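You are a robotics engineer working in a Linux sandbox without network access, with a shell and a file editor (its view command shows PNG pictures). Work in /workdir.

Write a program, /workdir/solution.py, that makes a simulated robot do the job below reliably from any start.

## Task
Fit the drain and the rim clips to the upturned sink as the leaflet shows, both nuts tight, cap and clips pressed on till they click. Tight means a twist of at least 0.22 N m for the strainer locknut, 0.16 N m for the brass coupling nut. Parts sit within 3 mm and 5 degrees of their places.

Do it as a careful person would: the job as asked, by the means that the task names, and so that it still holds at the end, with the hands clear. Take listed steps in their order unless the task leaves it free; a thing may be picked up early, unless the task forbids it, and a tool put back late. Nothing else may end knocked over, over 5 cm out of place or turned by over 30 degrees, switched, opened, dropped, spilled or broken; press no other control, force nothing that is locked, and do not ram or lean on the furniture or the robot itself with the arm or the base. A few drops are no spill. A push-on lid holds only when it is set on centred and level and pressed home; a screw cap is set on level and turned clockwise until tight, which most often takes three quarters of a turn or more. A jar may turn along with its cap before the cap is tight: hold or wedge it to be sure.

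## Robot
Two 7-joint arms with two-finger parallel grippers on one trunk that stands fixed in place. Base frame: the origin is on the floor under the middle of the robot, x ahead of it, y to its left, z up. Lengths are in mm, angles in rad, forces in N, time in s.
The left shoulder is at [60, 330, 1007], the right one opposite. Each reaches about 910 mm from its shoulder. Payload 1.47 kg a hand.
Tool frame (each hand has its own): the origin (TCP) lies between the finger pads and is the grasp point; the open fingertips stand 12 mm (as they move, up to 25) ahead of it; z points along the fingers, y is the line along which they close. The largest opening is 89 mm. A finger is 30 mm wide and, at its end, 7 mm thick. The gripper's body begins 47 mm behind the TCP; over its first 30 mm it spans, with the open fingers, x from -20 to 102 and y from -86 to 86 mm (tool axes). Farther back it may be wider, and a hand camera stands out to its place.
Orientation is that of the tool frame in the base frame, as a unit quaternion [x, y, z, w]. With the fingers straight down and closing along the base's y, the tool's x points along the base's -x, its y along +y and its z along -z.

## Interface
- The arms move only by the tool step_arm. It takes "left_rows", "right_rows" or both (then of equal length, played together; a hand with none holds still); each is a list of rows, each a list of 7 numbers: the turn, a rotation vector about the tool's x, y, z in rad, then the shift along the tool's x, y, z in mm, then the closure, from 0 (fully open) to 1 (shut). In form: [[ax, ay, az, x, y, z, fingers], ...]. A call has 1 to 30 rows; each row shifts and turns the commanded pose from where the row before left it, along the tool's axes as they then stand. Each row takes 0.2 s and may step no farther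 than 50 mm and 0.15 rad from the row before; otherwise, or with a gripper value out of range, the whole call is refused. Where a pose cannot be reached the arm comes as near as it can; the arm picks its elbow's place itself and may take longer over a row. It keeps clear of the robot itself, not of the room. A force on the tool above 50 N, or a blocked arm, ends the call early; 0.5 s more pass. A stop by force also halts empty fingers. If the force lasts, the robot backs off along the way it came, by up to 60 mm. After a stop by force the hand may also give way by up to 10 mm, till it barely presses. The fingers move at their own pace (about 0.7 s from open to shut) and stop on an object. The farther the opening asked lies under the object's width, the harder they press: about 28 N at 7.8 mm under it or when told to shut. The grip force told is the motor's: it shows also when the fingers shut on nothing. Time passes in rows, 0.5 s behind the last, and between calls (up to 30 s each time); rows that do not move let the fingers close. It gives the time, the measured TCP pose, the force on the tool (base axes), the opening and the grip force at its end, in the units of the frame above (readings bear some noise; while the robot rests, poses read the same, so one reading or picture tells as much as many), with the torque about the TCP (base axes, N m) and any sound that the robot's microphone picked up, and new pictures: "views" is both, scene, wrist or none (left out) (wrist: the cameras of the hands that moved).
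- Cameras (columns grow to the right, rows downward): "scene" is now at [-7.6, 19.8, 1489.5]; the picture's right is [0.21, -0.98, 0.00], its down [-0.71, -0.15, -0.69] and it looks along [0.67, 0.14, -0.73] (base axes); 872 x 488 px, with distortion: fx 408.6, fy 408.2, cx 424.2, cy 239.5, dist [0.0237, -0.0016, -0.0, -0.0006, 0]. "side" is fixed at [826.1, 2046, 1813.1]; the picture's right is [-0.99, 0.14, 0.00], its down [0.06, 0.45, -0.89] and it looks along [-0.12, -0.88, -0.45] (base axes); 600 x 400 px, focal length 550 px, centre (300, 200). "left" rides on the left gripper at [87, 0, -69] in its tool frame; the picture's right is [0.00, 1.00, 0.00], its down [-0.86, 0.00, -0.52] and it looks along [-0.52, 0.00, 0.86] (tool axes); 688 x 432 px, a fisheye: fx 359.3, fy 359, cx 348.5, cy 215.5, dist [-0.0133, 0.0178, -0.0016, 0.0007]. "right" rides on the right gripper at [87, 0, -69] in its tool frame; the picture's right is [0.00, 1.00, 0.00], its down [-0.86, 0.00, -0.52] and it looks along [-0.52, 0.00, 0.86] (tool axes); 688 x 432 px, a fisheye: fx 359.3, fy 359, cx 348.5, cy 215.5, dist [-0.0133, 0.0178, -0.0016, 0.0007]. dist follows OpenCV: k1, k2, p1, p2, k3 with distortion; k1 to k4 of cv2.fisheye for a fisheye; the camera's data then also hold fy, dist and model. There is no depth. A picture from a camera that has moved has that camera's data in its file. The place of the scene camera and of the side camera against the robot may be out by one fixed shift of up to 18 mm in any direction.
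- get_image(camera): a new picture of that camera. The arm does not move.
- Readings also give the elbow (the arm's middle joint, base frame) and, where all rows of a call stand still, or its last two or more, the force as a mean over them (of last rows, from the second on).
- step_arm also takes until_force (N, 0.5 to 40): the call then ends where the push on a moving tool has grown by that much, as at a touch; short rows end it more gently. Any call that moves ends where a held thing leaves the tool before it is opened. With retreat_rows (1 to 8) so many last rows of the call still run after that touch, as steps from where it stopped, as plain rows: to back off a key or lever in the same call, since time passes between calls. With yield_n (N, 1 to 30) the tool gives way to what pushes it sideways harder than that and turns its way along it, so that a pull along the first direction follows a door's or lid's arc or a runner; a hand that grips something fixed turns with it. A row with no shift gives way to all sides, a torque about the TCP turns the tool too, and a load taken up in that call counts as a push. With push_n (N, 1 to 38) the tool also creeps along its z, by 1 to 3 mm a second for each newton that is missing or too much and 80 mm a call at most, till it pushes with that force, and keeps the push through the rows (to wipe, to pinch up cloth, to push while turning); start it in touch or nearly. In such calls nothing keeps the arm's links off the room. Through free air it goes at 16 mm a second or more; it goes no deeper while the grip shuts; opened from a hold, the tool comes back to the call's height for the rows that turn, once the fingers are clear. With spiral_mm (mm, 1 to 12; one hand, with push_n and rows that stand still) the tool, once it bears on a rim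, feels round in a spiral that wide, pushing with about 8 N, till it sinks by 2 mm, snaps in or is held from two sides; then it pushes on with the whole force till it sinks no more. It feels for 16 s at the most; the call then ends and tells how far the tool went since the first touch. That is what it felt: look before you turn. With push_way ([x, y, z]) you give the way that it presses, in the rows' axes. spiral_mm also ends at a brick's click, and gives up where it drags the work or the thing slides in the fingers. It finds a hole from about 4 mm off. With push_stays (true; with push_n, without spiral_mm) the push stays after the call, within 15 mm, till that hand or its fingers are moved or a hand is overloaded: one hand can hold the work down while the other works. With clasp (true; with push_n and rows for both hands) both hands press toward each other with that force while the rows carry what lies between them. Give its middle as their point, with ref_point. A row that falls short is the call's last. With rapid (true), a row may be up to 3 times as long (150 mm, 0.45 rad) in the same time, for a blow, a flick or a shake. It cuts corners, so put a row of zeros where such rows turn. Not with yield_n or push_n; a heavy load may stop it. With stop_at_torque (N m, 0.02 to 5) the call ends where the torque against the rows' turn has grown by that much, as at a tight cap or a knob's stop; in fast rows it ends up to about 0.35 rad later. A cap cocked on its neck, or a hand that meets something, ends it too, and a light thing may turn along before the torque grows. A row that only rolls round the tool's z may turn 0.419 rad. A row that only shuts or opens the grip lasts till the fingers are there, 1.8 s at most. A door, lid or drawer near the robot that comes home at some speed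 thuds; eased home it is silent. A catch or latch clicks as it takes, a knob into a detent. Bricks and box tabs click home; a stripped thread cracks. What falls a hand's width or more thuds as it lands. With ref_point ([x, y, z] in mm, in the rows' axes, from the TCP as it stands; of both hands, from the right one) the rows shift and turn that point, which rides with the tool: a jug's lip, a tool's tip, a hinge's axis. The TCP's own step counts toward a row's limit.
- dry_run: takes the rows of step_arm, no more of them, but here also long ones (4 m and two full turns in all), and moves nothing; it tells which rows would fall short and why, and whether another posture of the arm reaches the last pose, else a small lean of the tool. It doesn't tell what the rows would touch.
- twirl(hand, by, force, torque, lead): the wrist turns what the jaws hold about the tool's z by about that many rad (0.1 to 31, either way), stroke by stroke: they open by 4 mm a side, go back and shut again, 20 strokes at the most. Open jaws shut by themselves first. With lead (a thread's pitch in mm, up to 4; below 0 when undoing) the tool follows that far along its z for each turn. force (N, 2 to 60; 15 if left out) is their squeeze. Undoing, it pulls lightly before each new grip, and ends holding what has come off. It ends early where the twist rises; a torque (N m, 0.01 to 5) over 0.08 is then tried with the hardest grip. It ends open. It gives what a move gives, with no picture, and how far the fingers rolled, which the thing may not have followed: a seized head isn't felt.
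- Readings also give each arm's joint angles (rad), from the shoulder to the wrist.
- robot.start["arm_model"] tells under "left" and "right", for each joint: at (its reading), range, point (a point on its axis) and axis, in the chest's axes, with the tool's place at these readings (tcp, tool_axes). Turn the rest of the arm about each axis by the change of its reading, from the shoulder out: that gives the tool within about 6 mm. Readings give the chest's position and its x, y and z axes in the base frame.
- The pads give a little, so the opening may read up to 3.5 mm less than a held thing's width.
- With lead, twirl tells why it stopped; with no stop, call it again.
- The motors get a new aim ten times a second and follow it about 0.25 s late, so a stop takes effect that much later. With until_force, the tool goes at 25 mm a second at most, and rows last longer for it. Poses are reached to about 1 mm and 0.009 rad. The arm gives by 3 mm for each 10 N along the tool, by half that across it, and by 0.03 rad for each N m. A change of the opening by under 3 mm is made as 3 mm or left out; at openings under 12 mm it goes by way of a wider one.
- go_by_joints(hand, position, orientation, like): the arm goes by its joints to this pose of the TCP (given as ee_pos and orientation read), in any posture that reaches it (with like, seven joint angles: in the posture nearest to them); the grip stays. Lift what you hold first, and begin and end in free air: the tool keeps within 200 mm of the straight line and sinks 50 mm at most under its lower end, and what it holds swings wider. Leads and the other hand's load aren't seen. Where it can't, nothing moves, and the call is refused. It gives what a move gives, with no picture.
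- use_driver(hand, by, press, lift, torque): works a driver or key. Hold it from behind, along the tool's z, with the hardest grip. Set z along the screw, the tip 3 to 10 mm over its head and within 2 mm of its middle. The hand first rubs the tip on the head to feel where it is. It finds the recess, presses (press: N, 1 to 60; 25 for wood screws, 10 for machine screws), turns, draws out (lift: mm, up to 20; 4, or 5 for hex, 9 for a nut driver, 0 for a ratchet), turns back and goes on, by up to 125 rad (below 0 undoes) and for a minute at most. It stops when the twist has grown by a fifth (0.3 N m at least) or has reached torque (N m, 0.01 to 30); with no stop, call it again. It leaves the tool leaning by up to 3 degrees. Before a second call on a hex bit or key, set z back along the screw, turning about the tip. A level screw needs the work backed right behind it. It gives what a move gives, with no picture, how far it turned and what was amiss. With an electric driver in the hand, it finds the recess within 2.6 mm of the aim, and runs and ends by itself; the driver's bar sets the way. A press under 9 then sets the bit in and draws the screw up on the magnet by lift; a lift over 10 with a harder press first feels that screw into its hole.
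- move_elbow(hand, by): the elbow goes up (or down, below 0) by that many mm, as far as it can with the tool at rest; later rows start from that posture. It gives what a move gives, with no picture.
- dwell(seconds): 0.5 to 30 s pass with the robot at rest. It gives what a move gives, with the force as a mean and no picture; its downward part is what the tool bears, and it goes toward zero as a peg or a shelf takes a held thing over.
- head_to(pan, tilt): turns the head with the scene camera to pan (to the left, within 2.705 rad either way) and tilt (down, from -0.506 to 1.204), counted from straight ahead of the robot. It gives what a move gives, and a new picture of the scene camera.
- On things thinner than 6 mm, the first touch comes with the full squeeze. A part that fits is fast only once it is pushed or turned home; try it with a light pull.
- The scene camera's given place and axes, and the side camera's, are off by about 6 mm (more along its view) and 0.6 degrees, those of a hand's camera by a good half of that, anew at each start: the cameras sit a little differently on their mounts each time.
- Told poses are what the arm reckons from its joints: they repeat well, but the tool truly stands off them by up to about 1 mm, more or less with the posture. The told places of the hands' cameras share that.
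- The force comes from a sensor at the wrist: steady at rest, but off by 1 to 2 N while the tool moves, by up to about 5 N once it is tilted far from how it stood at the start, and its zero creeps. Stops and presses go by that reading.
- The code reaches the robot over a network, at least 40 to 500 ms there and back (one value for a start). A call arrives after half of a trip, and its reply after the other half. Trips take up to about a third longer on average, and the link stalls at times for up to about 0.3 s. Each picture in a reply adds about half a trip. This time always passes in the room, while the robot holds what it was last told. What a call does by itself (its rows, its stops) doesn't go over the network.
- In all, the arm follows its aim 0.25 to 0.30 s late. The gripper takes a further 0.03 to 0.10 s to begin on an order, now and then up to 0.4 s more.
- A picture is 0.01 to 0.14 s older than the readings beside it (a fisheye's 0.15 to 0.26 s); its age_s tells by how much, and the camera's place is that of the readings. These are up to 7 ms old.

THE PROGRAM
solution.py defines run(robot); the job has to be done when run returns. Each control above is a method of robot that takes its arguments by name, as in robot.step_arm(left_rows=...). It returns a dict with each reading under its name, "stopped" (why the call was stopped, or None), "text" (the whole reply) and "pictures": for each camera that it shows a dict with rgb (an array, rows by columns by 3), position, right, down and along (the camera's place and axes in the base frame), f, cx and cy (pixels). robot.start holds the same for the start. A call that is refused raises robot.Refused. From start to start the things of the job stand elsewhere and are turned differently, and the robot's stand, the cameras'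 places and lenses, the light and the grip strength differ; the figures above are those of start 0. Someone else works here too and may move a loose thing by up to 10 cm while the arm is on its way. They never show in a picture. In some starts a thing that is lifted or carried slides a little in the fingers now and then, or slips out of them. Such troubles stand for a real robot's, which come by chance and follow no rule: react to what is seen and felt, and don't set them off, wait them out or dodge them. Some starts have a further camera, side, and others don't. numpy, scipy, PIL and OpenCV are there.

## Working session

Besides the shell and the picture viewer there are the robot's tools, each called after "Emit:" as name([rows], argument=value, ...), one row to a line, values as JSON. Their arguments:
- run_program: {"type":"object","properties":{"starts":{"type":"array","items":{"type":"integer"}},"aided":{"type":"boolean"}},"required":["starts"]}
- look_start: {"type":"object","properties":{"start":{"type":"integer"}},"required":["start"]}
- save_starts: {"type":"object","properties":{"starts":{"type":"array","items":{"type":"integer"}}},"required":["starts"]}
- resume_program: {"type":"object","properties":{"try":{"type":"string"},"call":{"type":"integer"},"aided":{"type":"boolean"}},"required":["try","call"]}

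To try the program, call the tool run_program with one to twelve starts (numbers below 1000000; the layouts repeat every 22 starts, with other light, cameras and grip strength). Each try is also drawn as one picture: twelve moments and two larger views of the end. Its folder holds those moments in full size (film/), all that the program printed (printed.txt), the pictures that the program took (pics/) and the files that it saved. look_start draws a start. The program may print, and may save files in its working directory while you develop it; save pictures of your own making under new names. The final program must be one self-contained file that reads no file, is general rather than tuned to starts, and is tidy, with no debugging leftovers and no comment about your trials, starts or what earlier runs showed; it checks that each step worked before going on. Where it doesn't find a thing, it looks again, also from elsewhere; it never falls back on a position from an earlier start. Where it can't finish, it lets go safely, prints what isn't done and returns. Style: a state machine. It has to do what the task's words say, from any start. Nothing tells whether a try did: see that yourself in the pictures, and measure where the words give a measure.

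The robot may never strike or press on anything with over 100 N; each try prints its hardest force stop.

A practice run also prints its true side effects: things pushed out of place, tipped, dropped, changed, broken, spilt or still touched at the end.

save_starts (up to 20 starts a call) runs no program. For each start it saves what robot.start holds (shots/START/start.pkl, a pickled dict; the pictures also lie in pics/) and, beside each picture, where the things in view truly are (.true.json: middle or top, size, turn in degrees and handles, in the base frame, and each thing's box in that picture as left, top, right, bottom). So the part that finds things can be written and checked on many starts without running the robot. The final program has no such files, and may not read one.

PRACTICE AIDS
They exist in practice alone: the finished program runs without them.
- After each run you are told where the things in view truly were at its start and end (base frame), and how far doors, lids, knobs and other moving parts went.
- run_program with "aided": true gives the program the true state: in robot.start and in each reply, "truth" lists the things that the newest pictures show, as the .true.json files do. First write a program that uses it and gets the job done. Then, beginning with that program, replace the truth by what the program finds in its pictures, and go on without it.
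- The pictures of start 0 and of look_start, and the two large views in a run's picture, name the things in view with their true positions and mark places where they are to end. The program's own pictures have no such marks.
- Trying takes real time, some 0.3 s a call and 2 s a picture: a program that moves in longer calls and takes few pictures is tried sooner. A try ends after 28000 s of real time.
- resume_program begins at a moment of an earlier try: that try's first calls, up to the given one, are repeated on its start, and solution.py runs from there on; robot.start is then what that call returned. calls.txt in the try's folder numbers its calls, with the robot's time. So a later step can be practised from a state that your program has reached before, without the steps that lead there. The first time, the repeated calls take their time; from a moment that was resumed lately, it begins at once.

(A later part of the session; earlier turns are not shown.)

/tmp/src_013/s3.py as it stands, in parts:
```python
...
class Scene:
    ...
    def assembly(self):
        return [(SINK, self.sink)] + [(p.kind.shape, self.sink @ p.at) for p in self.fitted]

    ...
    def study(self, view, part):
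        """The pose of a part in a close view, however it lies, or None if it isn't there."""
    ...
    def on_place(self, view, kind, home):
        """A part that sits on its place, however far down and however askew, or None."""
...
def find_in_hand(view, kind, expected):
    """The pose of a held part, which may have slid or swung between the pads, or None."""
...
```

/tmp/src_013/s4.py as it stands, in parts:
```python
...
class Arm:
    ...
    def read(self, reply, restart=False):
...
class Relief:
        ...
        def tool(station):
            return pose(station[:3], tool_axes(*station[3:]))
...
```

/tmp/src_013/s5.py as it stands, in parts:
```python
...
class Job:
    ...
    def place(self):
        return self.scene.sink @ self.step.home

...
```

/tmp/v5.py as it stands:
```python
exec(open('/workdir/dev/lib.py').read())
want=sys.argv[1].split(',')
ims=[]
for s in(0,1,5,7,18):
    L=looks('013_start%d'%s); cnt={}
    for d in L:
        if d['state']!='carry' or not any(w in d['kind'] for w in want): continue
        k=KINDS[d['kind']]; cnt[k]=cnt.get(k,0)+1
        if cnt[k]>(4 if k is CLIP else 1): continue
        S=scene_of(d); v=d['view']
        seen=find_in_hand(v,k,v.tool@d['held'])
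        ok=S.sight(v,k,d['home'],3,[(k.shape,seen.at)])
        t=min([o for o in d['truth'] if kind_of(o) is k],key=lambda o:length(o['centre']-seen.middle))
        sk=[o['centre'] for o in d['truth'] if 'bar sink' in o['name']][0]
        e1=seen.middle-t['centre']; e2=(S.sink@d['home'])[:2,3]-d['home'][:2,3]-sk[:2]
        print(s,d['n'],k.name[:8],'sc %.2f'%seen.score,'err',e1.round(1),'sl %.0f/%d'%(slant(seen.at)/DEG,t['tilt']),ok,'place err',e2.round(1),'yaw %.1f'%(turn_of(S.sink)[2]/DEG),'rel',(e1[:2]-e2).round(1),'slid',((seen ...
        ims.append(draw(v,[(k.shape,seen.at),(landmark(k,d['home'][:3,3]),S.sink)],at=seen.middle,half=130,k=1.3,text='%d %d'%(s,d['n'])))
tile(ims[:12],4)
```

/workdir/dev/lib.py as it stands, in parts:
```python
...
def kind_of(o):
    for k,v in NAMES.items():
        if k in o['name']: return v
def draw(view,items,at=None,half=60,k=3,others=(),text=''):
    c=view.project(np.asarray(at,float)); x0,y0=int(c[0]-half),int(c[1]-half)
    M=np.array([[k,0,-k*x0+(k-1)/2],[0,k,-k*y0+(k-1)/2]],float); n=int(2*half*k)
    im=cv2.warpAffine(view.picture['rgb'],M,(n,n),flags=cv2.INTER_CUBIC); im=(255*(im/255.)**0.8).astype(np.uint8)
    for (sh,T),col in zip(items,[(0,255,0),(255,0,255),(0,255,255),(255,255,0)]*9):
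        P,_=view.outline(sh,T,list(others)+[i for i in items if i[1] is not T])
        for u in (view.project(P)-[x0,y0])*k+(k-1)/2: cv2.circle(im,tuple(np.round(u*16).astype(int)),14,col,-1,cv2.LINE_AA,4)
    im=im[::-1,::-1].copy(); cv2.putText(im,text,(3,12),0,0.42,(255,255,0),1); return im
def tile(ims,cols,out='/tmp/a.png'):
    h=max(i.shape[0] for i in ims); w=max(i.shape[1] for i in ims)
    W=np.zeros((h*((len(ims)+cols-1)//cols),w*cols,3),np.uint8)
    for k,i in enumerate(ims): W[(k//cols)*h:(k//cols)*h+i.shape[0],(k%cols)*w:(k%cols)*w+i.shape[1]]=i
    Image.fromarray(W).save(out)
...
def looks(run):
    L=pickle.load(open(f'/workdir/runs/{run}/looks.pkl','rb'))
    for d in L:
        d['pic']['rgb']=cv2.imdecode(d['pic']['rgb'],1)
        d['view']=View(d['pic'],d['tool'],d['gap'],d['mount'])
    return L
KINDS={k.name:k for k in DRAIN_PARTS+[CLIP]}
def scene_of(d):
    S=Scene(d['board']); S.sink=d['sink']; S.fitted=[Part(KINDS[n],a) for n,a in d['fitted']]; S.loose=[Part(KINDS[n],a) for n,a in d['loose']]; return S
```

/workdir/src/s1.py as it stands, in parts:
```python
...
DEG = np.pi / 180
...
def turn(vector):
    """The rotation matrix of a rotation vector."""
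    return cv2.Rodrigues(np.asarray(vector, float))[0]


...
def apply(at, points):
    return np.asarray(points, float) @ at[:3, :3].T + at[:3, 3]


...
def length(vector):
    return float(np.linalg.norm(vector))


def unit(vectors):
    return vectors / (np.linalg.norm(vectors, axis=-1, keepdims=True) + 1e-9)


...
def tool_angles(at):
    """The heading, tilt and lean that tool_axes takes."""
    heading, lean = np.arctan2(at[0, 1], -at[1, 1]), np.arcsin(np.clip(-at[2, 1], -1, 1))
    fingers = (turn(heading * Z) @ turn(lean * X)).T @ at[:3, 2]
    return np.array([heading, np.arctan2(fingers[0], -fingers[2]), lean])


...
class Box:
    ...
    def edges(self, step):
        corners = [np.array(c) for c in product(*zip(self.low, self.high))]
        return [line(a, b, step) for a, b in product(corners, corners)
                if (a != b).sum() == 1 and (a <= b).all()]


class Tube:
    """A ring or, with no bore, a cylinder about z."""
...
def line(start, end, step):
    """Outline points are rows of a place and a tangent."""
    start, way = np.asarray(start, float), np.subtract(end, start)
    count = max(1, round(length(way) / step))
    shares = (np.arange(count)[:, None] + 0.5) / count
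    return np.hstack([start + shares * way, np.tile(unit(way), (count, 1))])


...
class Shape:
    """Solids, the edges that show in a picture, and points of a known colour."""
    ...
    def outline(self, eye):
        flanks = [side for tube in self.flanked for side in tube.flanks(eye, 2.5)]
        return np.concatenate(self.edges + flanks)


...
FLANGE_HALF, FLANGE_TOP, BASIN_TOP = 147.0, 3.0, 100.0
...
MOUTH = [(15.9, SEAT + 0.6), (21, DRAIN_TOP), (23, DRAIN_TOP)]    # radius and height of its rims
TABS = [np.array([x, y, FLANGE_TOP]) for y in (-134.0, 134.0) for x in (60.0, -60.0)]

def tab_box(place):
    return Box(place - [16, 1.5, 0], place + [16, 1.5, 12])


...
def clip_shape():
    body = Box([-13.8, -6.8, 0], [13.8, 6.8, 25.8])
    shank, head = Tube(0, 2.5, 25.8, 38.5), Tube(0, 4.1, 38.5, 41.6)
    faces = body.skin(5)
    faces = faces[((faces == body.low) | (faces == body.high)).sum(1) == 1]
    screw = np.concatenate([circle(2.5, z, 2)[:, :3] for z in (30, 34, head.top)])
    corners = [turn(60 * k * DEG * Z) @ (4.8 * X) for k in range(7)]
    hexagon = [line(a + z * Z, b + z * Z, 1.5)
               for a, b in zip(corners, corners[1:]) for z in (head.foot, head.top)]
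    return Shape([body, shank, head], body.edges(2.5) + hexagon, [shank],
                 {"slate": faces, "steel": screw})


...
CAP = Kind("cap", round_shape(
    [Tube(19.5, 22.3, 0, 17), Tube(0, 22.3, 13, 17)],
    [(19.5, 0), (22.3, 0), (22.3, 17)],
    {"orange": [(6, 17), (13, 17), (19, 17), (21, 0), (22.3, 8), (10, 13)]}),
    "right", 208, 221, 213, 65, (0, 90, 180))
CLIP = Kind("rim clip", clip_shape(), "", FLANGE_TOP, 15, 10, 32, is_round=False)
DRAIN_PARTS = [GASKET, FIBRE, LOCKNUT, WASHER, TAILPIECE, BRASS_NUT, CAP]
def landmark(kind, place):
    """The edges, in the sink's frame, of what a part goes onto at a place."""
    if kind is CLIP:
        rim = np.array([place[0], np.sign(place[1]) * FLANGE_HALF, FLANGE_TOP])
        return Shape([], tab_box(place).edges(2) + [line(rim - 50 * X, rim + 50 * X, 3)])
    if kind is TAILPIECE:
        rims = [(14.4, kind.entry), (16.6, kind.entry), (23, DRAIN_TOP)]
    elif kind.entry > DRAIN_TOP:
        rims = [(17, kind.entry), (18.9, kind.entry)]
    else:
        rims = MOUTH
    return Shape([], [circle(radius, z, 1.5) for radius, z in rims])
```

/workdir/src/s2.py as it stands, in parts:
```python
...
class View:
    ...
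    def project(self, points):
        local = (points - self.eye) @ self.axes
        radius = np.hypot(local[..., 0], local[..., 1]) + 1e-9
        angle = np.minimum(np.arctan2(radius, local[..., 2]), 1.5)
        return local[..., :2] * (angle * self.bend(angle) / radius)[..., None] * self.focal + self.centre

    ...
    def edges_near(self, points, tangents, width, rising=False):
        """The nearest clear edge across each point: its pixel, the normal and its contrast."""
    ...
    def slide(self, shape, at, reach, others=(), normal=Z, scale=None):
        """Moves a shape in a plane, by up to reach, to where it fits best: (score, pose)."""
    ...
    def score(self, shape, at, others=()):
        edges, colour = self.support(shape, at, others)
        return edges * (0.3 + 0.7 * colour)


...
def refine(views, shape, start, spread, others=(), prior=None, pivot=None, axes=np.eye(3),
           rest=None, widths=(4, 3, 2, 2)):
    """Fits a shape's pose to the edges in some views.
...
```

View /tmp/a.png

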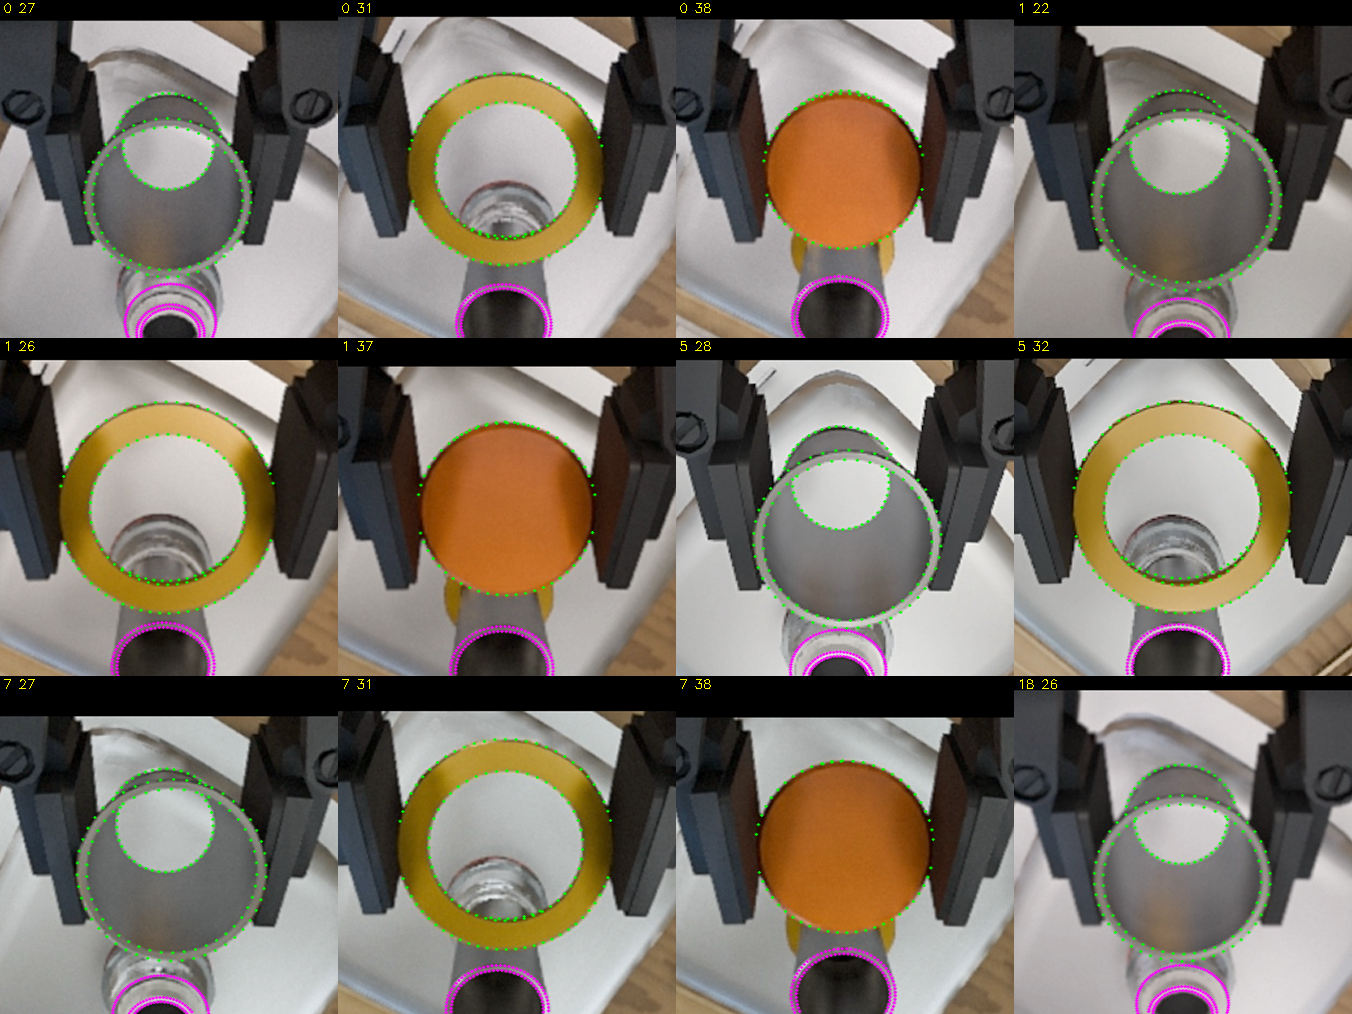

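```bash
cd /workdir; cat > /tmp/v6.py <<'EOF'
exec(open('/workdir/dev/lib.py').read())
import collections
R=collections.defaultdict(list)
for s in(0,1,3,5,7,8,13,18):
    L=looks('013_start%d'%s); done=set()
    for d,e in zip(L,L[1:]):
        if d['state']!='carry' or e['state']!='align': continue
        k=KINDS[d['kind']]
        if k in done or k in(CLIP,CAP): continue
        done.add(k); out=[]
        sh=landmark(k,d['home'][:3,3]); S=scene_of(e); base=S.sink; rays=[]
        for q in(d,e):
            v=q['view']; seen=find_in_hand(v,k,v.tool@q['held']); oth=S.assembly()+[(k.shape,seen.at)]
            a=refine([v],sh,base,[3,3,0.01,.01,.01,.01],oth,widths=(3,2,2,2))
            b=refine([v],sh,a,[5,5,8,.01,.01,.01],oth,widths=(2,2,2))
            c=apply(a,Z*k.entry); rays.append((v.eye,unit(c-v.eye))); out.append((a[:3,3],b[2,3]-752,v.score(sh,a,oth)))
        h=turn(tool_angles(d['tool'])[0]*Z); df=(out[0][0]-out[1][0])@h
        sl=[(r[1]@h)[0]/-r[1][2] for r in rays]
        R[k.name].append([s,df[0],df[1],df[0]/(sl[0]-sl[1]),out[0][1],out[1][1],out[0][2],out[1][2],*sl])
for k,v in R.items():
    print(k,'start, along, across, dz by triangulation, dz by size x2, scores, slopes'); v=np.array(v); print(v.round(2)); print('   mean',v.mean(0).round(2))
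EOF
python3 /tmp/v6.py
```

```text
rubber gasket start, along, across, dz by triangulation, dz by size x2, scores, slopes
[[ 0.   -0.3   0.   -0.47  0.77  0.34  0.83  0.79 -0.21 -0.84]
 [ 1.   -0.33 -0.16 -0.51  0.53  0.54  0.88  0.79 -0.23 -0.88]
 [ 3.   -0.04  0.18 -0.06  1.03  1.23  0.78  0.82 -0.26 -0.86]
 [ 5.    0.   -0.48  0.01  1.16  1.53  0.85  0.8  -0.22 -0.85]
 [ 7.   -0.89  0.19 -1.48  0.14 -0.28  0.81  0.72 -0.25 -0.86]
 [ 8.   -0.54  0.02 -0.85 -0.54  0.34  0.74  0.81 -0.26 -0.9 ]
 [13.   -0.36 -0.26 -0.58 -0.19  1.47  0.75  0.8  -0.25 -0.87]
 [18.    0.38 -0.62  0.58  1.73  1.85  0.77  0.77 -0.21 -0.86]]
   mean [ 6.88 -0.26 -0.14 -0.42  0.58  0.88  0.8   0.79 -0.24 -0.87]
fibre ring start, along, across, dz by triangulation, dz by size x2, scores, slopes
[[ 0.    0.33  0.39  0.46  0.62  1.37  0.86  0.8  -0.2  -0.91]
 [ 1.   -0.07  0.12 -0.09  0.52  0.92  0.87  0.83 -0.26 -0.96]
 [ 3.    0.29  0.34  0.4   0.88  0.79  0.82  0.84 -0.27 -0.98]
 [ 5.    0.15  0.24  0.2   1.04  1.03  0.83  0.81 -0.23 -0.94]
 [ 7.   -0.51  0.15 -0.76 -0.09  0.23  0.85  0.76 -0.26 -0.94]
 [ 8.   -0.91 -0.15 -1.27 -0.03  0.05  0.86  0.89 -0.28 -0.99]
 [13.   -0.03  0.15 -0.05  0.83  0.95  0.83  0.83 -0.27 -0.95]
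 [18.    0.33  0.07  0.47  1.76  2.    0.78  0.71 -0.22 -0.92]]
   mean [ 6.88 -0.05  0.16 -0.08  0.69  0.92  0.84  0.81 -0.25 -0.95]
locknut start, along, across, dz by triangulation, dz by size x2, scores, slopes
[[ 0.    0.36  0.02  1.06  0.71  0.21  0.85  0.75 -0.21 -0.54]
 [ 1.    0.36  0.15  0.54  0.4   1.13  0.86  0.81 -0.26 -0.92]
 [ 3.   -0.16  0.51 -0.25  1.07  0.18  0.79  0.79 -0.26 -0.9 ]
 [ 5.    0.6   0.43  0.93  0.91  1.13  0.84  0.78 -0.23 -0.88]
 [ 7.   -0.61  0.06 -0.98 -0.21  0.02  0.82  0.76 -0.29 -0.91]
 [ 8.   -0.89  0.02 -1.34  0.28 -0.37  0.87  0.85 -0.27 -0.94]
 [13.    0.11 -0.03  0.21  1.12  0.34  0.82  0.78 -0.25 -0.81]
 [18.   -0.9   0.35 -1.45  1.8  -0.11  0.78  0.67 -0.24 -0.86]]
   mean [ 6.88 -0.14  0.19 -0.16  0.76  0.32  0.83  0.77 -0.25 -0.85]
flanged washer start, along, across, dz by triangulation, dz by size x2, scores, slopes
[[ 0.    0.23  0.19  0.4   0.72 -0.39  0.86  0.83 -0.24 -0.81]
 [ 1.    0.44  0.15  0.75  0.81 -0.11  0.87  0.85 -0.29 -0.87]
 [ 5.    0.69 -0.06  1.26  1.25 -0.07  0.81  0.88 -0.28 -0.83]
 [ 7.   -0.05  0.42 -0.1  -0.11 -2.4   0.84  0.72 -0.32 -0.86]
 [18.    0.48  0.31  0.88  1.94  0.07  0.77  0.86 -0.29 -0.84]]
   mean [ 6.2   0.36  0.2   0.64  0.92 -0.58  0.83  0.83 -0.28 -0.84]
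tailpiece start, along, across, dz by triangulation, dz by size x2, scores, slopes
[[ 0.   -1.01 -0.89 -2.14 -1.16  0.25  0.6   0.66  0.64  0.17]
 [ 1.    0.78  0.04  1.48  0.8  -1.86  0.75  0.62  0.67  0.14]
 [ 5.   -1.35  0.05 -2.7  -1.64  3.73  0.67  0.72  0.67  0.17]
 [ 7.   -0.41 -0.25 -0.79 -3.93  1.91  0.74  0.67  0.64  0.13]
 [18.    0.53  0.56  1.02 -3.4   2.07  0.61  0.67  0.7   0.18]]
   mean [ 6.2  -0.29 -0.1  -0.63 -1.87  1.22  0.67  0.67  0.66  0.16]
coupling nut start, along, across, dz by triangulation, dz by size x2, scores, slopes
[[ 0.    0.84 -0.23  1.7   0.54 -0.66  0.7   0.76  0.62  0.12]
 [ 1.    0.89  0.27  1.81  0.31  0.15  0.77  0.84  0.62  0.13]
 [ 5.   -0.41 -0.58 -1.36 -1.96 -0.12  0.9   0.8   0.63  0.33]
 [ 7.    0.34 -0.33  0.68 -0.78 -0.63  0.74  0.8   0.6   0.1 ]
 [18.    0.49 -0.17  1.03  0.35 -1.12  0.69  0.64  0.63  0.15]]
   mean [ 6.2   0.43 -0.21  0.77 -0.31 -0.47  0.76  0.77  0.62  0.17]
```

```bash
cd /workdir; python3 /tmp/v5.py clip
```

```text
0 43 rim clip sc 0.79 err [ 0.4  0.3 -0.3] sl 6/6 True place err [-1.  -1.2] yaw -0.4 rel [1.5 1.4] slid [-0.4  0.2  0.2]
0 49 rim clip sc 0.74 err [-0.1  0.1 -0.7] sl 0/0 True place err [-0.1 -0.6] yaw -0.3 rel [-0.   0.7] slid [-0.5 -0.3  0.2]
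0 60 rim clip sc 0.74 err [ 0.2  0.  -0. ] sl 10/9 True place err [0.2 0.8] yaw 0.2 rel [-0.  -0.7] slid [-0.3  0.2 -0.3]
0 70 rim clip sc 0.74 err [-0.3 -0.9 -0.1] sl 9/10 True place err [-0.2  1.8] yaw 0.2 rel [-0.1 -2.7] slid [-0.5  0.3 -0.3]
1 43 rim clip sc 0.76 err [ 1.1  1.  -0.3] sl 0/0 True place err [-0.9 -0.1] yaw -1.2 rel [2.  1.1] slid [-0.6  0.6 -0.3]
1 49 rim clip sc 0.77 err [-0.8  2.6 -4.3] sl 2/0 True place err [-0.7  0. ] yaw -0.9 rel [-0.1  2.6] slid [-3.1 -0.2  2.7]
1 56 rim clip sc 0.75 err [ 0.4 -0.4 -1.7] sl 12/12 True place err [0.8 1. ] yaw -1.3 rel [-0.4 -1.4] slid [-0.3 -0.4  0.3]
1 61 rim clip sc 0.73 err [-0.6  0.4 -1. ] sl 1/1 True place err [-0.   1.6] yaw -1.1 rel [-0.5 -1.2] slid [-0.3  0.5  0.2]
7 47 rim clip sc 0.81 err [ 0.   0.5 -3.6] sl 3/3 True place err [-0.3 -1.7] yaw 0.2 rel [0.3 2.2] slid [-2.1  0.2  2.4]
7 52 rim clip sc 0.84 err [-0.2  1.1 -4.7] sl 2/0 True place err [ 0.3 -1.7] yaw 0.4 rel [-0.5  2.8] slid [-3.5 -0.1  3.2]
7 61 rim clip sc 0.71 err [-0.9  0.7  0.5] sl 8/8 True place err [-0.7  1.4] yaw 0.1 rel [-0.2 -0.7] slid [ 0.1 -0.4  0.5]
7 67 rim clip sc 0.77 err [-0.8  0.4  0.7] sl 0/0 True place err [-0.3  2.1] yaw 0.5 rel [-0.6 -1.7] slid [ 0.4 -0.4  0.5]
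18 43 rim clip sc 0.71 err [-0.3 -0.1  0.4] sl 6/6 True place err [-0.5 -1.4] yaw -0.1 rel [0.2 1.3] slid [-0.2 -0.  -0.1]
18 48 rim clip sc 0.62 err [ 0.1 -1.5  4.2] sl 1/3 True place err [-1.2 -0.2] yaw -0.2 rel [ 1.3 -1.2] slid [ 1.4 -0.1  1. ]
18 54 rim clip sc 0.78 err [ 0.3  0.5 -1.6] sl 9/9 True place err [0.6 1.6] yaw 0.2 rel [-0.4 -1.1] slid [-0.5  0.  -0.2]
18 59 rim clip sc 0.76 err [ 0.7  0.2 -1.8] sl 9/9 True place err [2.8 3.7] yaw 0.1 rel [-2.  -3.6] slid [-0.4 -0.3  0.1]
```

View /tmp/a.png

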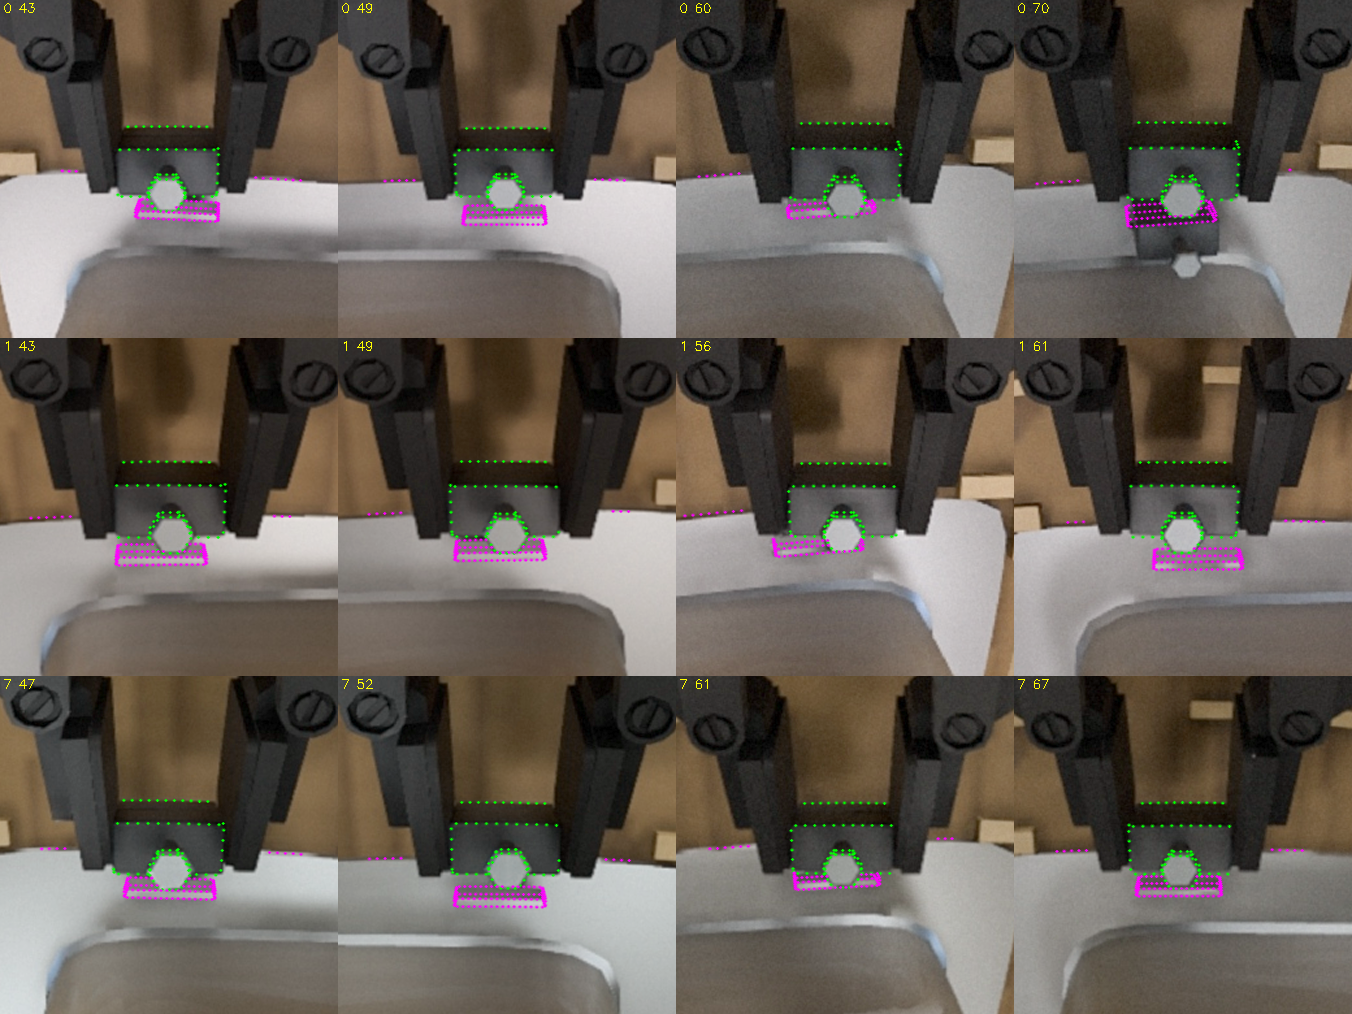

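```bash
cd /workdir; sed -i 's/for y in (-134.0, 134.0)/for y in (-135.0, 135.0)/' src/s1.py; cat > /tmp/v7.py <<'EOF'
exec(open('/workdir/dev/lib.py').read())
ims=[]
for s,i in((7,52),(1,49),(18,48)):
    d=looks('013_start%d'%s)[i]; v=d['view']; at=v.tool@d['held']
    at=refine([v],CLIP.shape,v.slide(CLIP.shape,at,2.5,scale=1)[1],[1,1,0.3,.5,.5,.5],prior=at)
    ims.append(draw(v,[],at=apply(at,CLIP.middle),half=56,k=4,text='%d %d'%(s,i)))
    ims.append(draw(v,[(CLIP.shape,at)],at=apply(at,CLIP.middle),half=56,k=4,text='%.2f'%v.score(CLIP.shape,at)))
tile([ims[i] for i in(0,2,4,1,3,5)],3)
EOF
python3 /tmp/v7.py; grep -B12 -A12 "look 48 " runs/013_start18/printed.txt | cut -c1-150
```

```text
   look 46 r [765.7 -53.4 829.7] 90/60/-3
   on_place rim clip [768.9  -5.4 776.8] sl 1 sc 0.79 err [-0.1 -0.4  0.8] tilt 0
rim clip fitted
740 begin
740 plan
740 approach right 3/0/0 w 28 c 1.3 stage
   look 47 r [ 527.8 -209.5  837.4] 3/0/0
   study rim clip [ 537.2 -210.1  756.5] sl 72 sc 0.60 err [2.2 0.9 4.5] tilt 74
748 grasp
   feel left 0.0 [ 537.4 -209.7  782.6] f [-0.4 -0.2  1.3]  
   shut 28 27.9
756 carry
   look 48 r [648.1 -60.7 812.9] 90/60/0
   in hand rim clip [648.1 -34.5 805.1] sl 1 sc 0.62 err [ 0.1 -1.5  4.1] tilt 3 slid [ 1.4 -0.1  1. ] [ 0.  -0.5  0.1]
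   sight True [709.4 129.5 752. ] -0.2 [[710.0, 130.0, 824.0]]
762 align
   look 49 r [648.1 -30.3 800.4] 90/60/0
   in hand rim clip [648.   -3.9 792.2] sl 1 sc 0.63 err [-0.  -0.9  3.2] tilt 3 slid [-0.4 -0.1  0.4] [-0.  -0.4 -0.1]
   sight True [709.1 130.  752. ] -0.1 [[710.0, 130.0, 824.0]]
767 insert
   feel left 17.8 [648.9 -30.8 798.4] f [-0.7  0.2  0.3] part [648.8  -4.4  17.6]
   feel left 18.2 [649.1 -28.8 799. ] f [-0.6  0.1  0.7] part [648.9  -2.4  18.3]
   feel left 7.5 [649.2 -31.  789. ] f [-0.5 -0.1  1.5] part [649.   -4.5   8.3]
777 release
781 inspect
```

View /tmp/a.png

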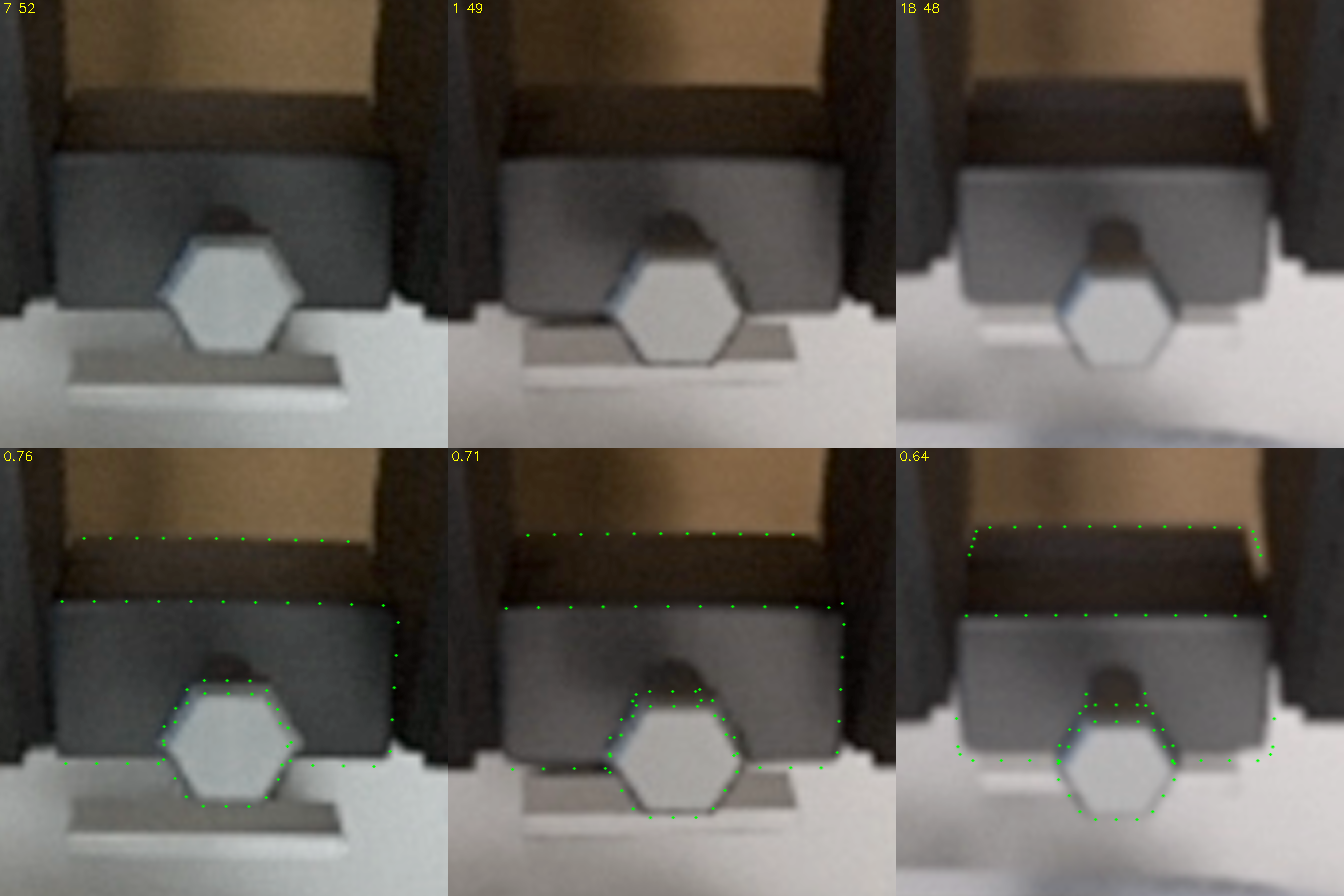

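```bash
cd /workdir; cat > /tmp/v8.py <<'EOF'
exec(open('/workdir/dev/lib.py').read())
D=[]
for s in(0,1,7,18):
    for d in looks('013_start%d'%s):
        if d['kind']=='rim clip' and d['state'] in('carry',) and len([x for x in D if x[0]==s])<5:
            v=d['view']; at=v.tool@d['held']
            t=min([o for o in d['truth'] if kind_of(o) is CLIP],key=lambda o:length(o['centre']-apply(at,CLIP.middle)))
            if (s,d['n'])==(18,48): continue
            D.append((s,v,refine([v],CLIP.shape,v.slide(CLIP.shape,at,2.5,scale=1)[1],[1,1,0.3,.5,.5,.5],prior=at),t,at))
def shape(p):
    a,b,z0,z1,r0,r1,h0,h1=p
    body = Box([-a, -b, z0], [a, b, z1]); shank, head = Tube(0, 2.5, z1, h0), Tube(0, min(r0,r1)*0.85, h0, h1)
    hexagon=[]
    for r,z in((r0,h0),(r1,h1)):
        c=[turn(60 * k * DEG * Z) @ (r * X) for k in range(7)]; hexagon+=[line(u + z * Z, w + z * Z, 1.5) for u, w in zip(c, c[1:])]
    return Shape([body, shank, head], body.edges(2.5) + hexagon, [shank], CLIP.shape.colours)
def ev(p,show=False):
    sh=shape(p); sc=[]
    for s,v,at,t,pr in D:
        a=refine([v],sh,at,[1,1,0.1,.5,.5,.5],prior=pr,widths=(2,2)); P,T=v.outline(sh,a); f,n,c=v.edges_near(P,T,2.5)
        m=np.linalg.norm(f-v.project(P),axis=1); sc.append((c*np.exp(-0.5*(m/0.8)**2)).mean())
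        if show:
            b=refine([v],sh,a,[8,8,8,1.5,1.5,1.5],widths=(3,2,2)); print(s,(apply(a,21*Z)-t['centre']).round(1),(apply(b,21*Z)-t['centre']).round(1))
    return np.mean(sc)
p=np.array([13.8,6.8,0,25.8,4.8,4.8,38.5,41.6]); best=ev(p); print(best)
for st in(0.4,0.2,0.2,0.1):
    for i in range(8):
        for sg in(1,-1):
            q=p.copy(); q[i]+=sg*st*(2 if i in(2,3,6,7) else 1); e=ev(q)
            if e>best+0.001: p,best=q,e; break
    print(p,best,flush=True)
ev(p,True)
EOF
time python3 /tmp/v8.py
```

```text
0.5910442850409086
[13.8  6.8 -0.8 25.   4.4  4.4 39.3 40.8] 0.678244073547988
[14.   6.6 -1.2 25.   4.2  4.4 39.3 41.2] 0.7330280306494866
[14.2  6.6 -1.6 25.   4.   4.4 39.3 41.2] 0.7564651342528423
[14.2  6.6 -1.8 25.   4.   4.4 39.5 41.2] 0.761963856286746
0 [0.1 0.3 0.3] [0.1 0.  1. ]
0 [0.2 0.1 0.1] [ 0.2  0.3 -0.3]
0 [ 0.5 -0.2  0.3] [ 0.5 -0.3  0. ]
0 [-0.3 -1.1  0.4] [-0.4 -0.8  1.3]
0 [ 0.2 -1.  -0.9] [-0.1 -0.5  1. ]
1 [0.6 1.1 0.3] [0.6 1.1 0.2]
1 [-0.4  1.6 -0. ] [-0.4  1.7 -0.6]
1 [-0.  -0.7 -1.2] [ 0.2 -0.9 -2. ]
1 [-0.2  0.4 -0.4] [-0.1  0.1 -1.6]
1 [ 0.2 -0.4 -1. ] [ 0.2 -0.6 -1.6]
7 [-0.2 -0.2 -0.4] [-0.1 -0.3 -0.1]
7 [-0.1  0.   0.2] [-0.2  0.3 -0.8]
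7 [-1.3  0.7  0.8] [-1.1 -0.  -1.4]
7 [-1.2  0.4  0.8] [-1.1 -0.6 -2.5]
18 [-0.5 -0.1  0.7] [-0.5  0.3 -0.6]
18 [ 0.1  0.2 -1.1] [ 0.   0.4 -0.5]
18 [ 0.4  0.  -1.3] [0.3 0.5 0.2]
18 [ 0.6  0.5 -0.2] [0.5 0.7 0.4]
18 [ 0.7  0.  -1. ] [0.3 0.7 0.8]
real	0m16.680s
user	0m15.255s
sys	0m1.555s
```

```bash
cd /workdir; cat > /tmp/v9.py <<'EOF'
exec(open('/tmp/v8.py').read().split('def ev(')[0])
E=[];F=[]
for s in(0,1,7,18):
    for d in looks('013_start%d'%s):
        if d['kind']!='rim clip': continue
        S=scene_of(d); v=d['view']
        if d['state']=='approach' and len([x for x in E if x[0]==s])<5:
            P=min(S.loose,key=lambda p:length(p.at[:3,3]-d['part'][:3,3])); r=S.study(v,P)
            if r and r.score>0.55: E.append((s,v,r.at))
        if d['state']=='inspect' and len([x for x in F if x[0]==s])<4:
            r=S.on_place(v,CLIP,d['home'])
            if r: F.append((s,v,r.at))
def one(sh,v,at,sp,pr=None):
    a=refine([v],sh,at,sp,prior=pr,widths=(2,2)); P,T=v.outline(sh,a); f,n,c=v.edges_near(P,T,2.5)
    m=np.linalg.norm(f-v.project(P),axis=1); return (c*np.exp(-0.5*(m/0.8)**2)).mean()
def ev(p):
    sh=shape(p)
    return np.array([np.mean([one(sh,v,at,[1,1,.1,.5,.5,.5],pr) for s,v,at,t,pr in D]),np.mean([one(sh,v,at,[2,2,.1,.3,.3,3]) for s,v,at in E]),np.mean([one(sh,v,at,[1,1,1,1,1,1]) for s,v,at in F])])
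p=np.array([13.8,6.8,0,25.8,4.8,4.8,38.5,41.6]); b=ev(p); print(b); best=b.sum()
for st in(0.3,0.2,0.2,0.1):
    for i in range(8):
        for sg in(1,-1):
            q=p.copy(); q[i]+=sg*st; e=ev(q)
            if e.sum()>best+0.002: p,best,b=q,e.sum(),e; break
    print(p,b,flush=True)
sh=shape(p)
for s,v,at,t,pr in D:
    b=refine([v],sh,at,[8,8,8,1.5,1.5,1.5],widths=(3,2,2,2)); print(s,(apply(b,21*Z)-t['centre']).round(1),end='; ')
EOF
time python3 /tmp/v9.py
```

```text
[0.59 0.65 0.71]
[13.8  6.5 -0.3 25.8  4.5  4.5 38.8 41.9] [0.66 0.68 0.74]
[13.8  6.5 -0.3 25.8  4.3  4.3 39.  41.9] [0.7  0.68 0.74]
[14.   6.5 -0.3 25.8  4.1  4.3 39.  42.1] [0.73 0.68 0.74]
[14.   6.5 -0.3 25.8  4.   4.3 39.  42.1] [0.73 0.68 0.74]
0 [ 0.1 -0.5  1.6]; 0 [ 0.2 -0.3  0.3]; 0 [0.4 0.4 0.9]; 0 [-0.5 -0.1  2.2]; 0 [-0.2  0.2  1.7]; 1 [0.6 0.7 0.1]; 1 [-0.5  1.2 -0.1]; 1 [ 0.3 -0.6 -1.8]; 1 [-0.1  0.6 -1. ]; 1 [ 0.3 -0.1 -1.4]; 7 [-0.1 -0.8  0.4]; 7 [-0.2 -0.2 -0.2]; 7 [-1.1  0.5 -1. ]; 7 [-1.1 -0.2 -2.3]; 18 [-0.4 -0.  -0.7]; 18 [-0.   1.   0.2]; 18 [ 0.8  0.8 -0. ]; 18 [0.4 1.2 0.7]; 18 [0.2 1.1 1. ]; 
real	1m0.058s
user	0m56.479s
sys	0m3.429s
```

```bash
cd /workdir; python3 - <<'EOF'
p='/workdir/src/s1.py'; s=open(p).read()
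s=s.replace("Box([-13.8, -6.8, 0], [13.8, 6.8, 25.8])","Box([-13.9, -6.5, 0], [13.9, 6.5, 25.8])").replace("Tube(0, 2.5, 25.8, 38.5), Tube(0, 4.1, 38.5, 41.6)","Tube(0, 2.5, 25.8, 39), Tube(0, 3.7, 39, 42)").replace("(4.8 * X)","(4.3 * X)")
s=s.replace("""        rim = np.array([place[0], np.sign(place[1]) * FLANGE_HALF, FLANGE_TOP])
        return Shape([], tab_box(place).edges(2) + [line(rim - 50 * X, rim + 50 * X, 3)])""","""        rim = np.array([0, np.sign(place[1]) * FLANGE_HALF, FLANGE_TOP])
        return Shape([], tab_box(place).edges(2) + [line(rim - 112 * X, rim + 112 * X, 4)])""")
s=s.replace("FLANGE_TOP, 15, 10, 32, is_round=False","FLANGE_TOP, 15, 10, 42, is_round=False")
open(p,'w').write(s)
EOF
python3 /tmp/v5.py clip | cut -c1-140; for s in 3 8 13; do grep -m1 -B6 -A14 '!! flanged' runs/013_start$s/printed.txt | grep -E "look|study|feel|!!" | cut -c1-130; echo; done
```

```text
0 43 rim clip sc 0.84 err [ 0.1 -0.1  0.5] sl 6/6 True place err [-1.  -1.1] yaw -0.4 rel [1.1 1. ] slid [-0.1 -0.  -0.5]
0 49 rim clip sc 0.79 err [ 0.2 -0.2  0.1] sl 0/0 True place err [-1.7 -0.2] yaw 0.2 rel [ 1.9 -0. ] slid [-0.2 -0.  -0.5]
0 60 rim clip sc 0.80 err [0.5 0.2 0.5] sl 9/9 True place err [0.6 0.5] yaw 0.4 rel [-0.1 -0.4] slid [-0.1 -0.1 -0.5]
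0 70 rim clip sc 0.81 err [-0.3 -0.6  0.8] sl 9/10 True place err [0. 0.] yaw -0.0 rel [-0.3 -0.6] slid [-0.   0.1 -0.9]
1 43 rim clip sc 0.79 err [0.7 0.7 0.3] sl 0/0 True place err [-1.  -0.2] yaw -0.6 rel [1.7 0.9] slid [-0.5  0.1 -0.7]
1 49 rim clip sc 0.78 err [-0.3  1.2 -0.1] sl 0/0 True place err [-0.4  2.1] yaw -0.6 rel [ 0.1 -0.8] slid [-0.4  0.3 -0.5]
1 56 rim clip sc 0.81 err [ 0.  -0.3 -1. ] sl 12/12 True place err [ 1.  -1.2] yaw -0.8 rel [-0.9  0.9] slid [ 0.1 -0.1 -0.1]
1 61 rim clip sc 0.81 err [-0.2  0.7 -0.4] sl 1/1 True place err [-0.3  4.2] yaw -1.4 rel [ 0.1 -3.4] slid [-0.1  0.1 -0.3]
7 47 rim clip sc 0.81 err [-0.1 -0.6 -0. ] sl 3/3 True place err [-0.1 -1.6] yaw -0.3 rel [0. 1.] slid [ 0.2  0.3 -0.2]
7 52 rim clip sc 0.86 err [-0.  -0.3  0.2] sl 0/0 True place err [ 0.6 -1.6] yaw 0.4 rel [-0.6  1.3] slid [-0.2  0.1 -0.4]
7 61 rim clip sc 0.81 err [-1.2  1.   0.5] sl 8/8 True place err [-0.8  1.2] yaw 0.4 rel [-0.4 -0.3] slid [-0.1 -0.1  0.3]
7 67 rim clip sc 0.85 err [-1.2  0.7  0.4] sl 0/0 True place err [-0.5  2.2] yaw 0.1 rel [-0.7 -1.6] slid [-0.1 -0.1  0.5]
18 43 rim clip sc 0.80 err [-0.4 -0.3  0.1] sl 6/6 True place err [-0.4 -1.5] yaw 0.3 rel [0.  1.2] slid [-0.7 -0.1 -0.1]
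18 48 rim clip sc 0.68 err [-0.1 -1.7  4. ] sl 1/3 True place err [-1.3 -0.4] yaw -0.6 rel [ 1.3 -1.3] slid [ 1.  -0.2  1. ]
18 54 rim clip sc 0.85 err [ 0.1  0.7 -0.7] sl 9/9 True place err [0.6 1.5] yaw -0.0 rel [-0.6 -0.8] slid [ 0.1  0.1 -0.8]
18 59 rim clip sc 0.82 err [ 0.6  0.5 -0.7] sl 9/9 True place err [0.5 1.6] yaw 0.1 rel [ 0.1 -1.1] slid [ 0.2 -0.4 -0.6]
   look 98 l [686.6 398.3 848.5] 3/0/0
   study flanged washer [688.  405.8 766. ] sl 0 sc 0.53 err [ 1.  -1.2  2. ] tilt 18
   feel left 0.0 [688.5 406.8 789.4] f [0.8 0.3 0.7]  
!! flanged washer, grasp: the fingers did not get hold of it
   look 99 l [687.9 405.7 848.8] 0/0/0
   study flanged washer [688.8 411.  765.9] sl 0 sc 0.57 err [ 1.8 -1.   2.9] tilt 15
   feel left 0.0 [688.1 411.  788.8] f [1.  0.1 0.5]  
!! flanged washer, grasp: the fingers did not get hold of it
   look 100 l [689.2 410.5 848.3] 1/0/0
   study flanged washer [690.9 413.6 766. ] sl 0 sc 0.55 err [ 1.9 -1.4  3. ] tilt 13

   look 460 l [707.8 368.1 846.6] -42/-11/1
   study flanged washer [701.9 375.2 765.9] sl 0 sc 0.57 err [ 0.9 -1.8  1.9] tilt 18
   look 461 l [701.6 375.5 849.2] -1/0/0
   study flanged washer [701.9 377.9 765.9] sl 0 sc 0.57 err [0.9 0.9 1.9] tilt 18
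   feel left 0.0 [702.3 378.  789. ] f [-1.6  2.1 -1.1]  
!! flanged washer, grasp: the fingers did not get hold of it
   look 462 l [702.5 377.3 849.1] 10/0/0
   study flanged washer [700.9 367.4 762.6] sl 13 sc 0.83 err [ 0.9  0.4 -0.4] tilt 13
   look 463 l [710.8 359.  843.7] -27/-13/3
   study flanged washer [703.6 365.8 765.9] sl 0 sc 0.55 err [ 3.6 -1.2  2.9] tilt 13
   look 464 l [704.  365.3 848.8] 6/0/0
   study flanged washer [702.5 368.5 765.9] sl 0 sc 0.58 err [2.5 1.5 2.9] tilt 13
   feel left 0.0 [701.3 368.1 788.7] f [-1.5  2.1 -1. ]  
!! flanged washer, grasp: the fingers did not get hold of it

   look 58 l [683.4 399.7 849.1] 1/0/0
   study flanged washer [685.  407.1 766. ] sl 0 sc 0.52 err [ 2.  -0.9  2. ] tilt 17
   feel left 0.0 [685.4 407.2 788.6] f [-0.1  0.1  0.8]  
!! flanged washer, grasp: the fingers did not get hold of it
   look 59 l [685.1 407.5 849. ] 2/0/0
   study flanged washer [686.9 410.5 765.9] sl 0 sc 0.53 err [1.9 0.5 2.9] tilt 16
   feel left 0.0 [687.1 410.3 788.8] f [0.1 0.1 0.8]  
!! flanged washer, grasp: the fingers did not get hold of it
   look 60 l [686.3 410.5 849. ] 8/0/0
   study flanged washer [687.9 415.2 765.9] sl 0 sc 0.58 err [1.9 0.2 2.9] tilt 13
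```

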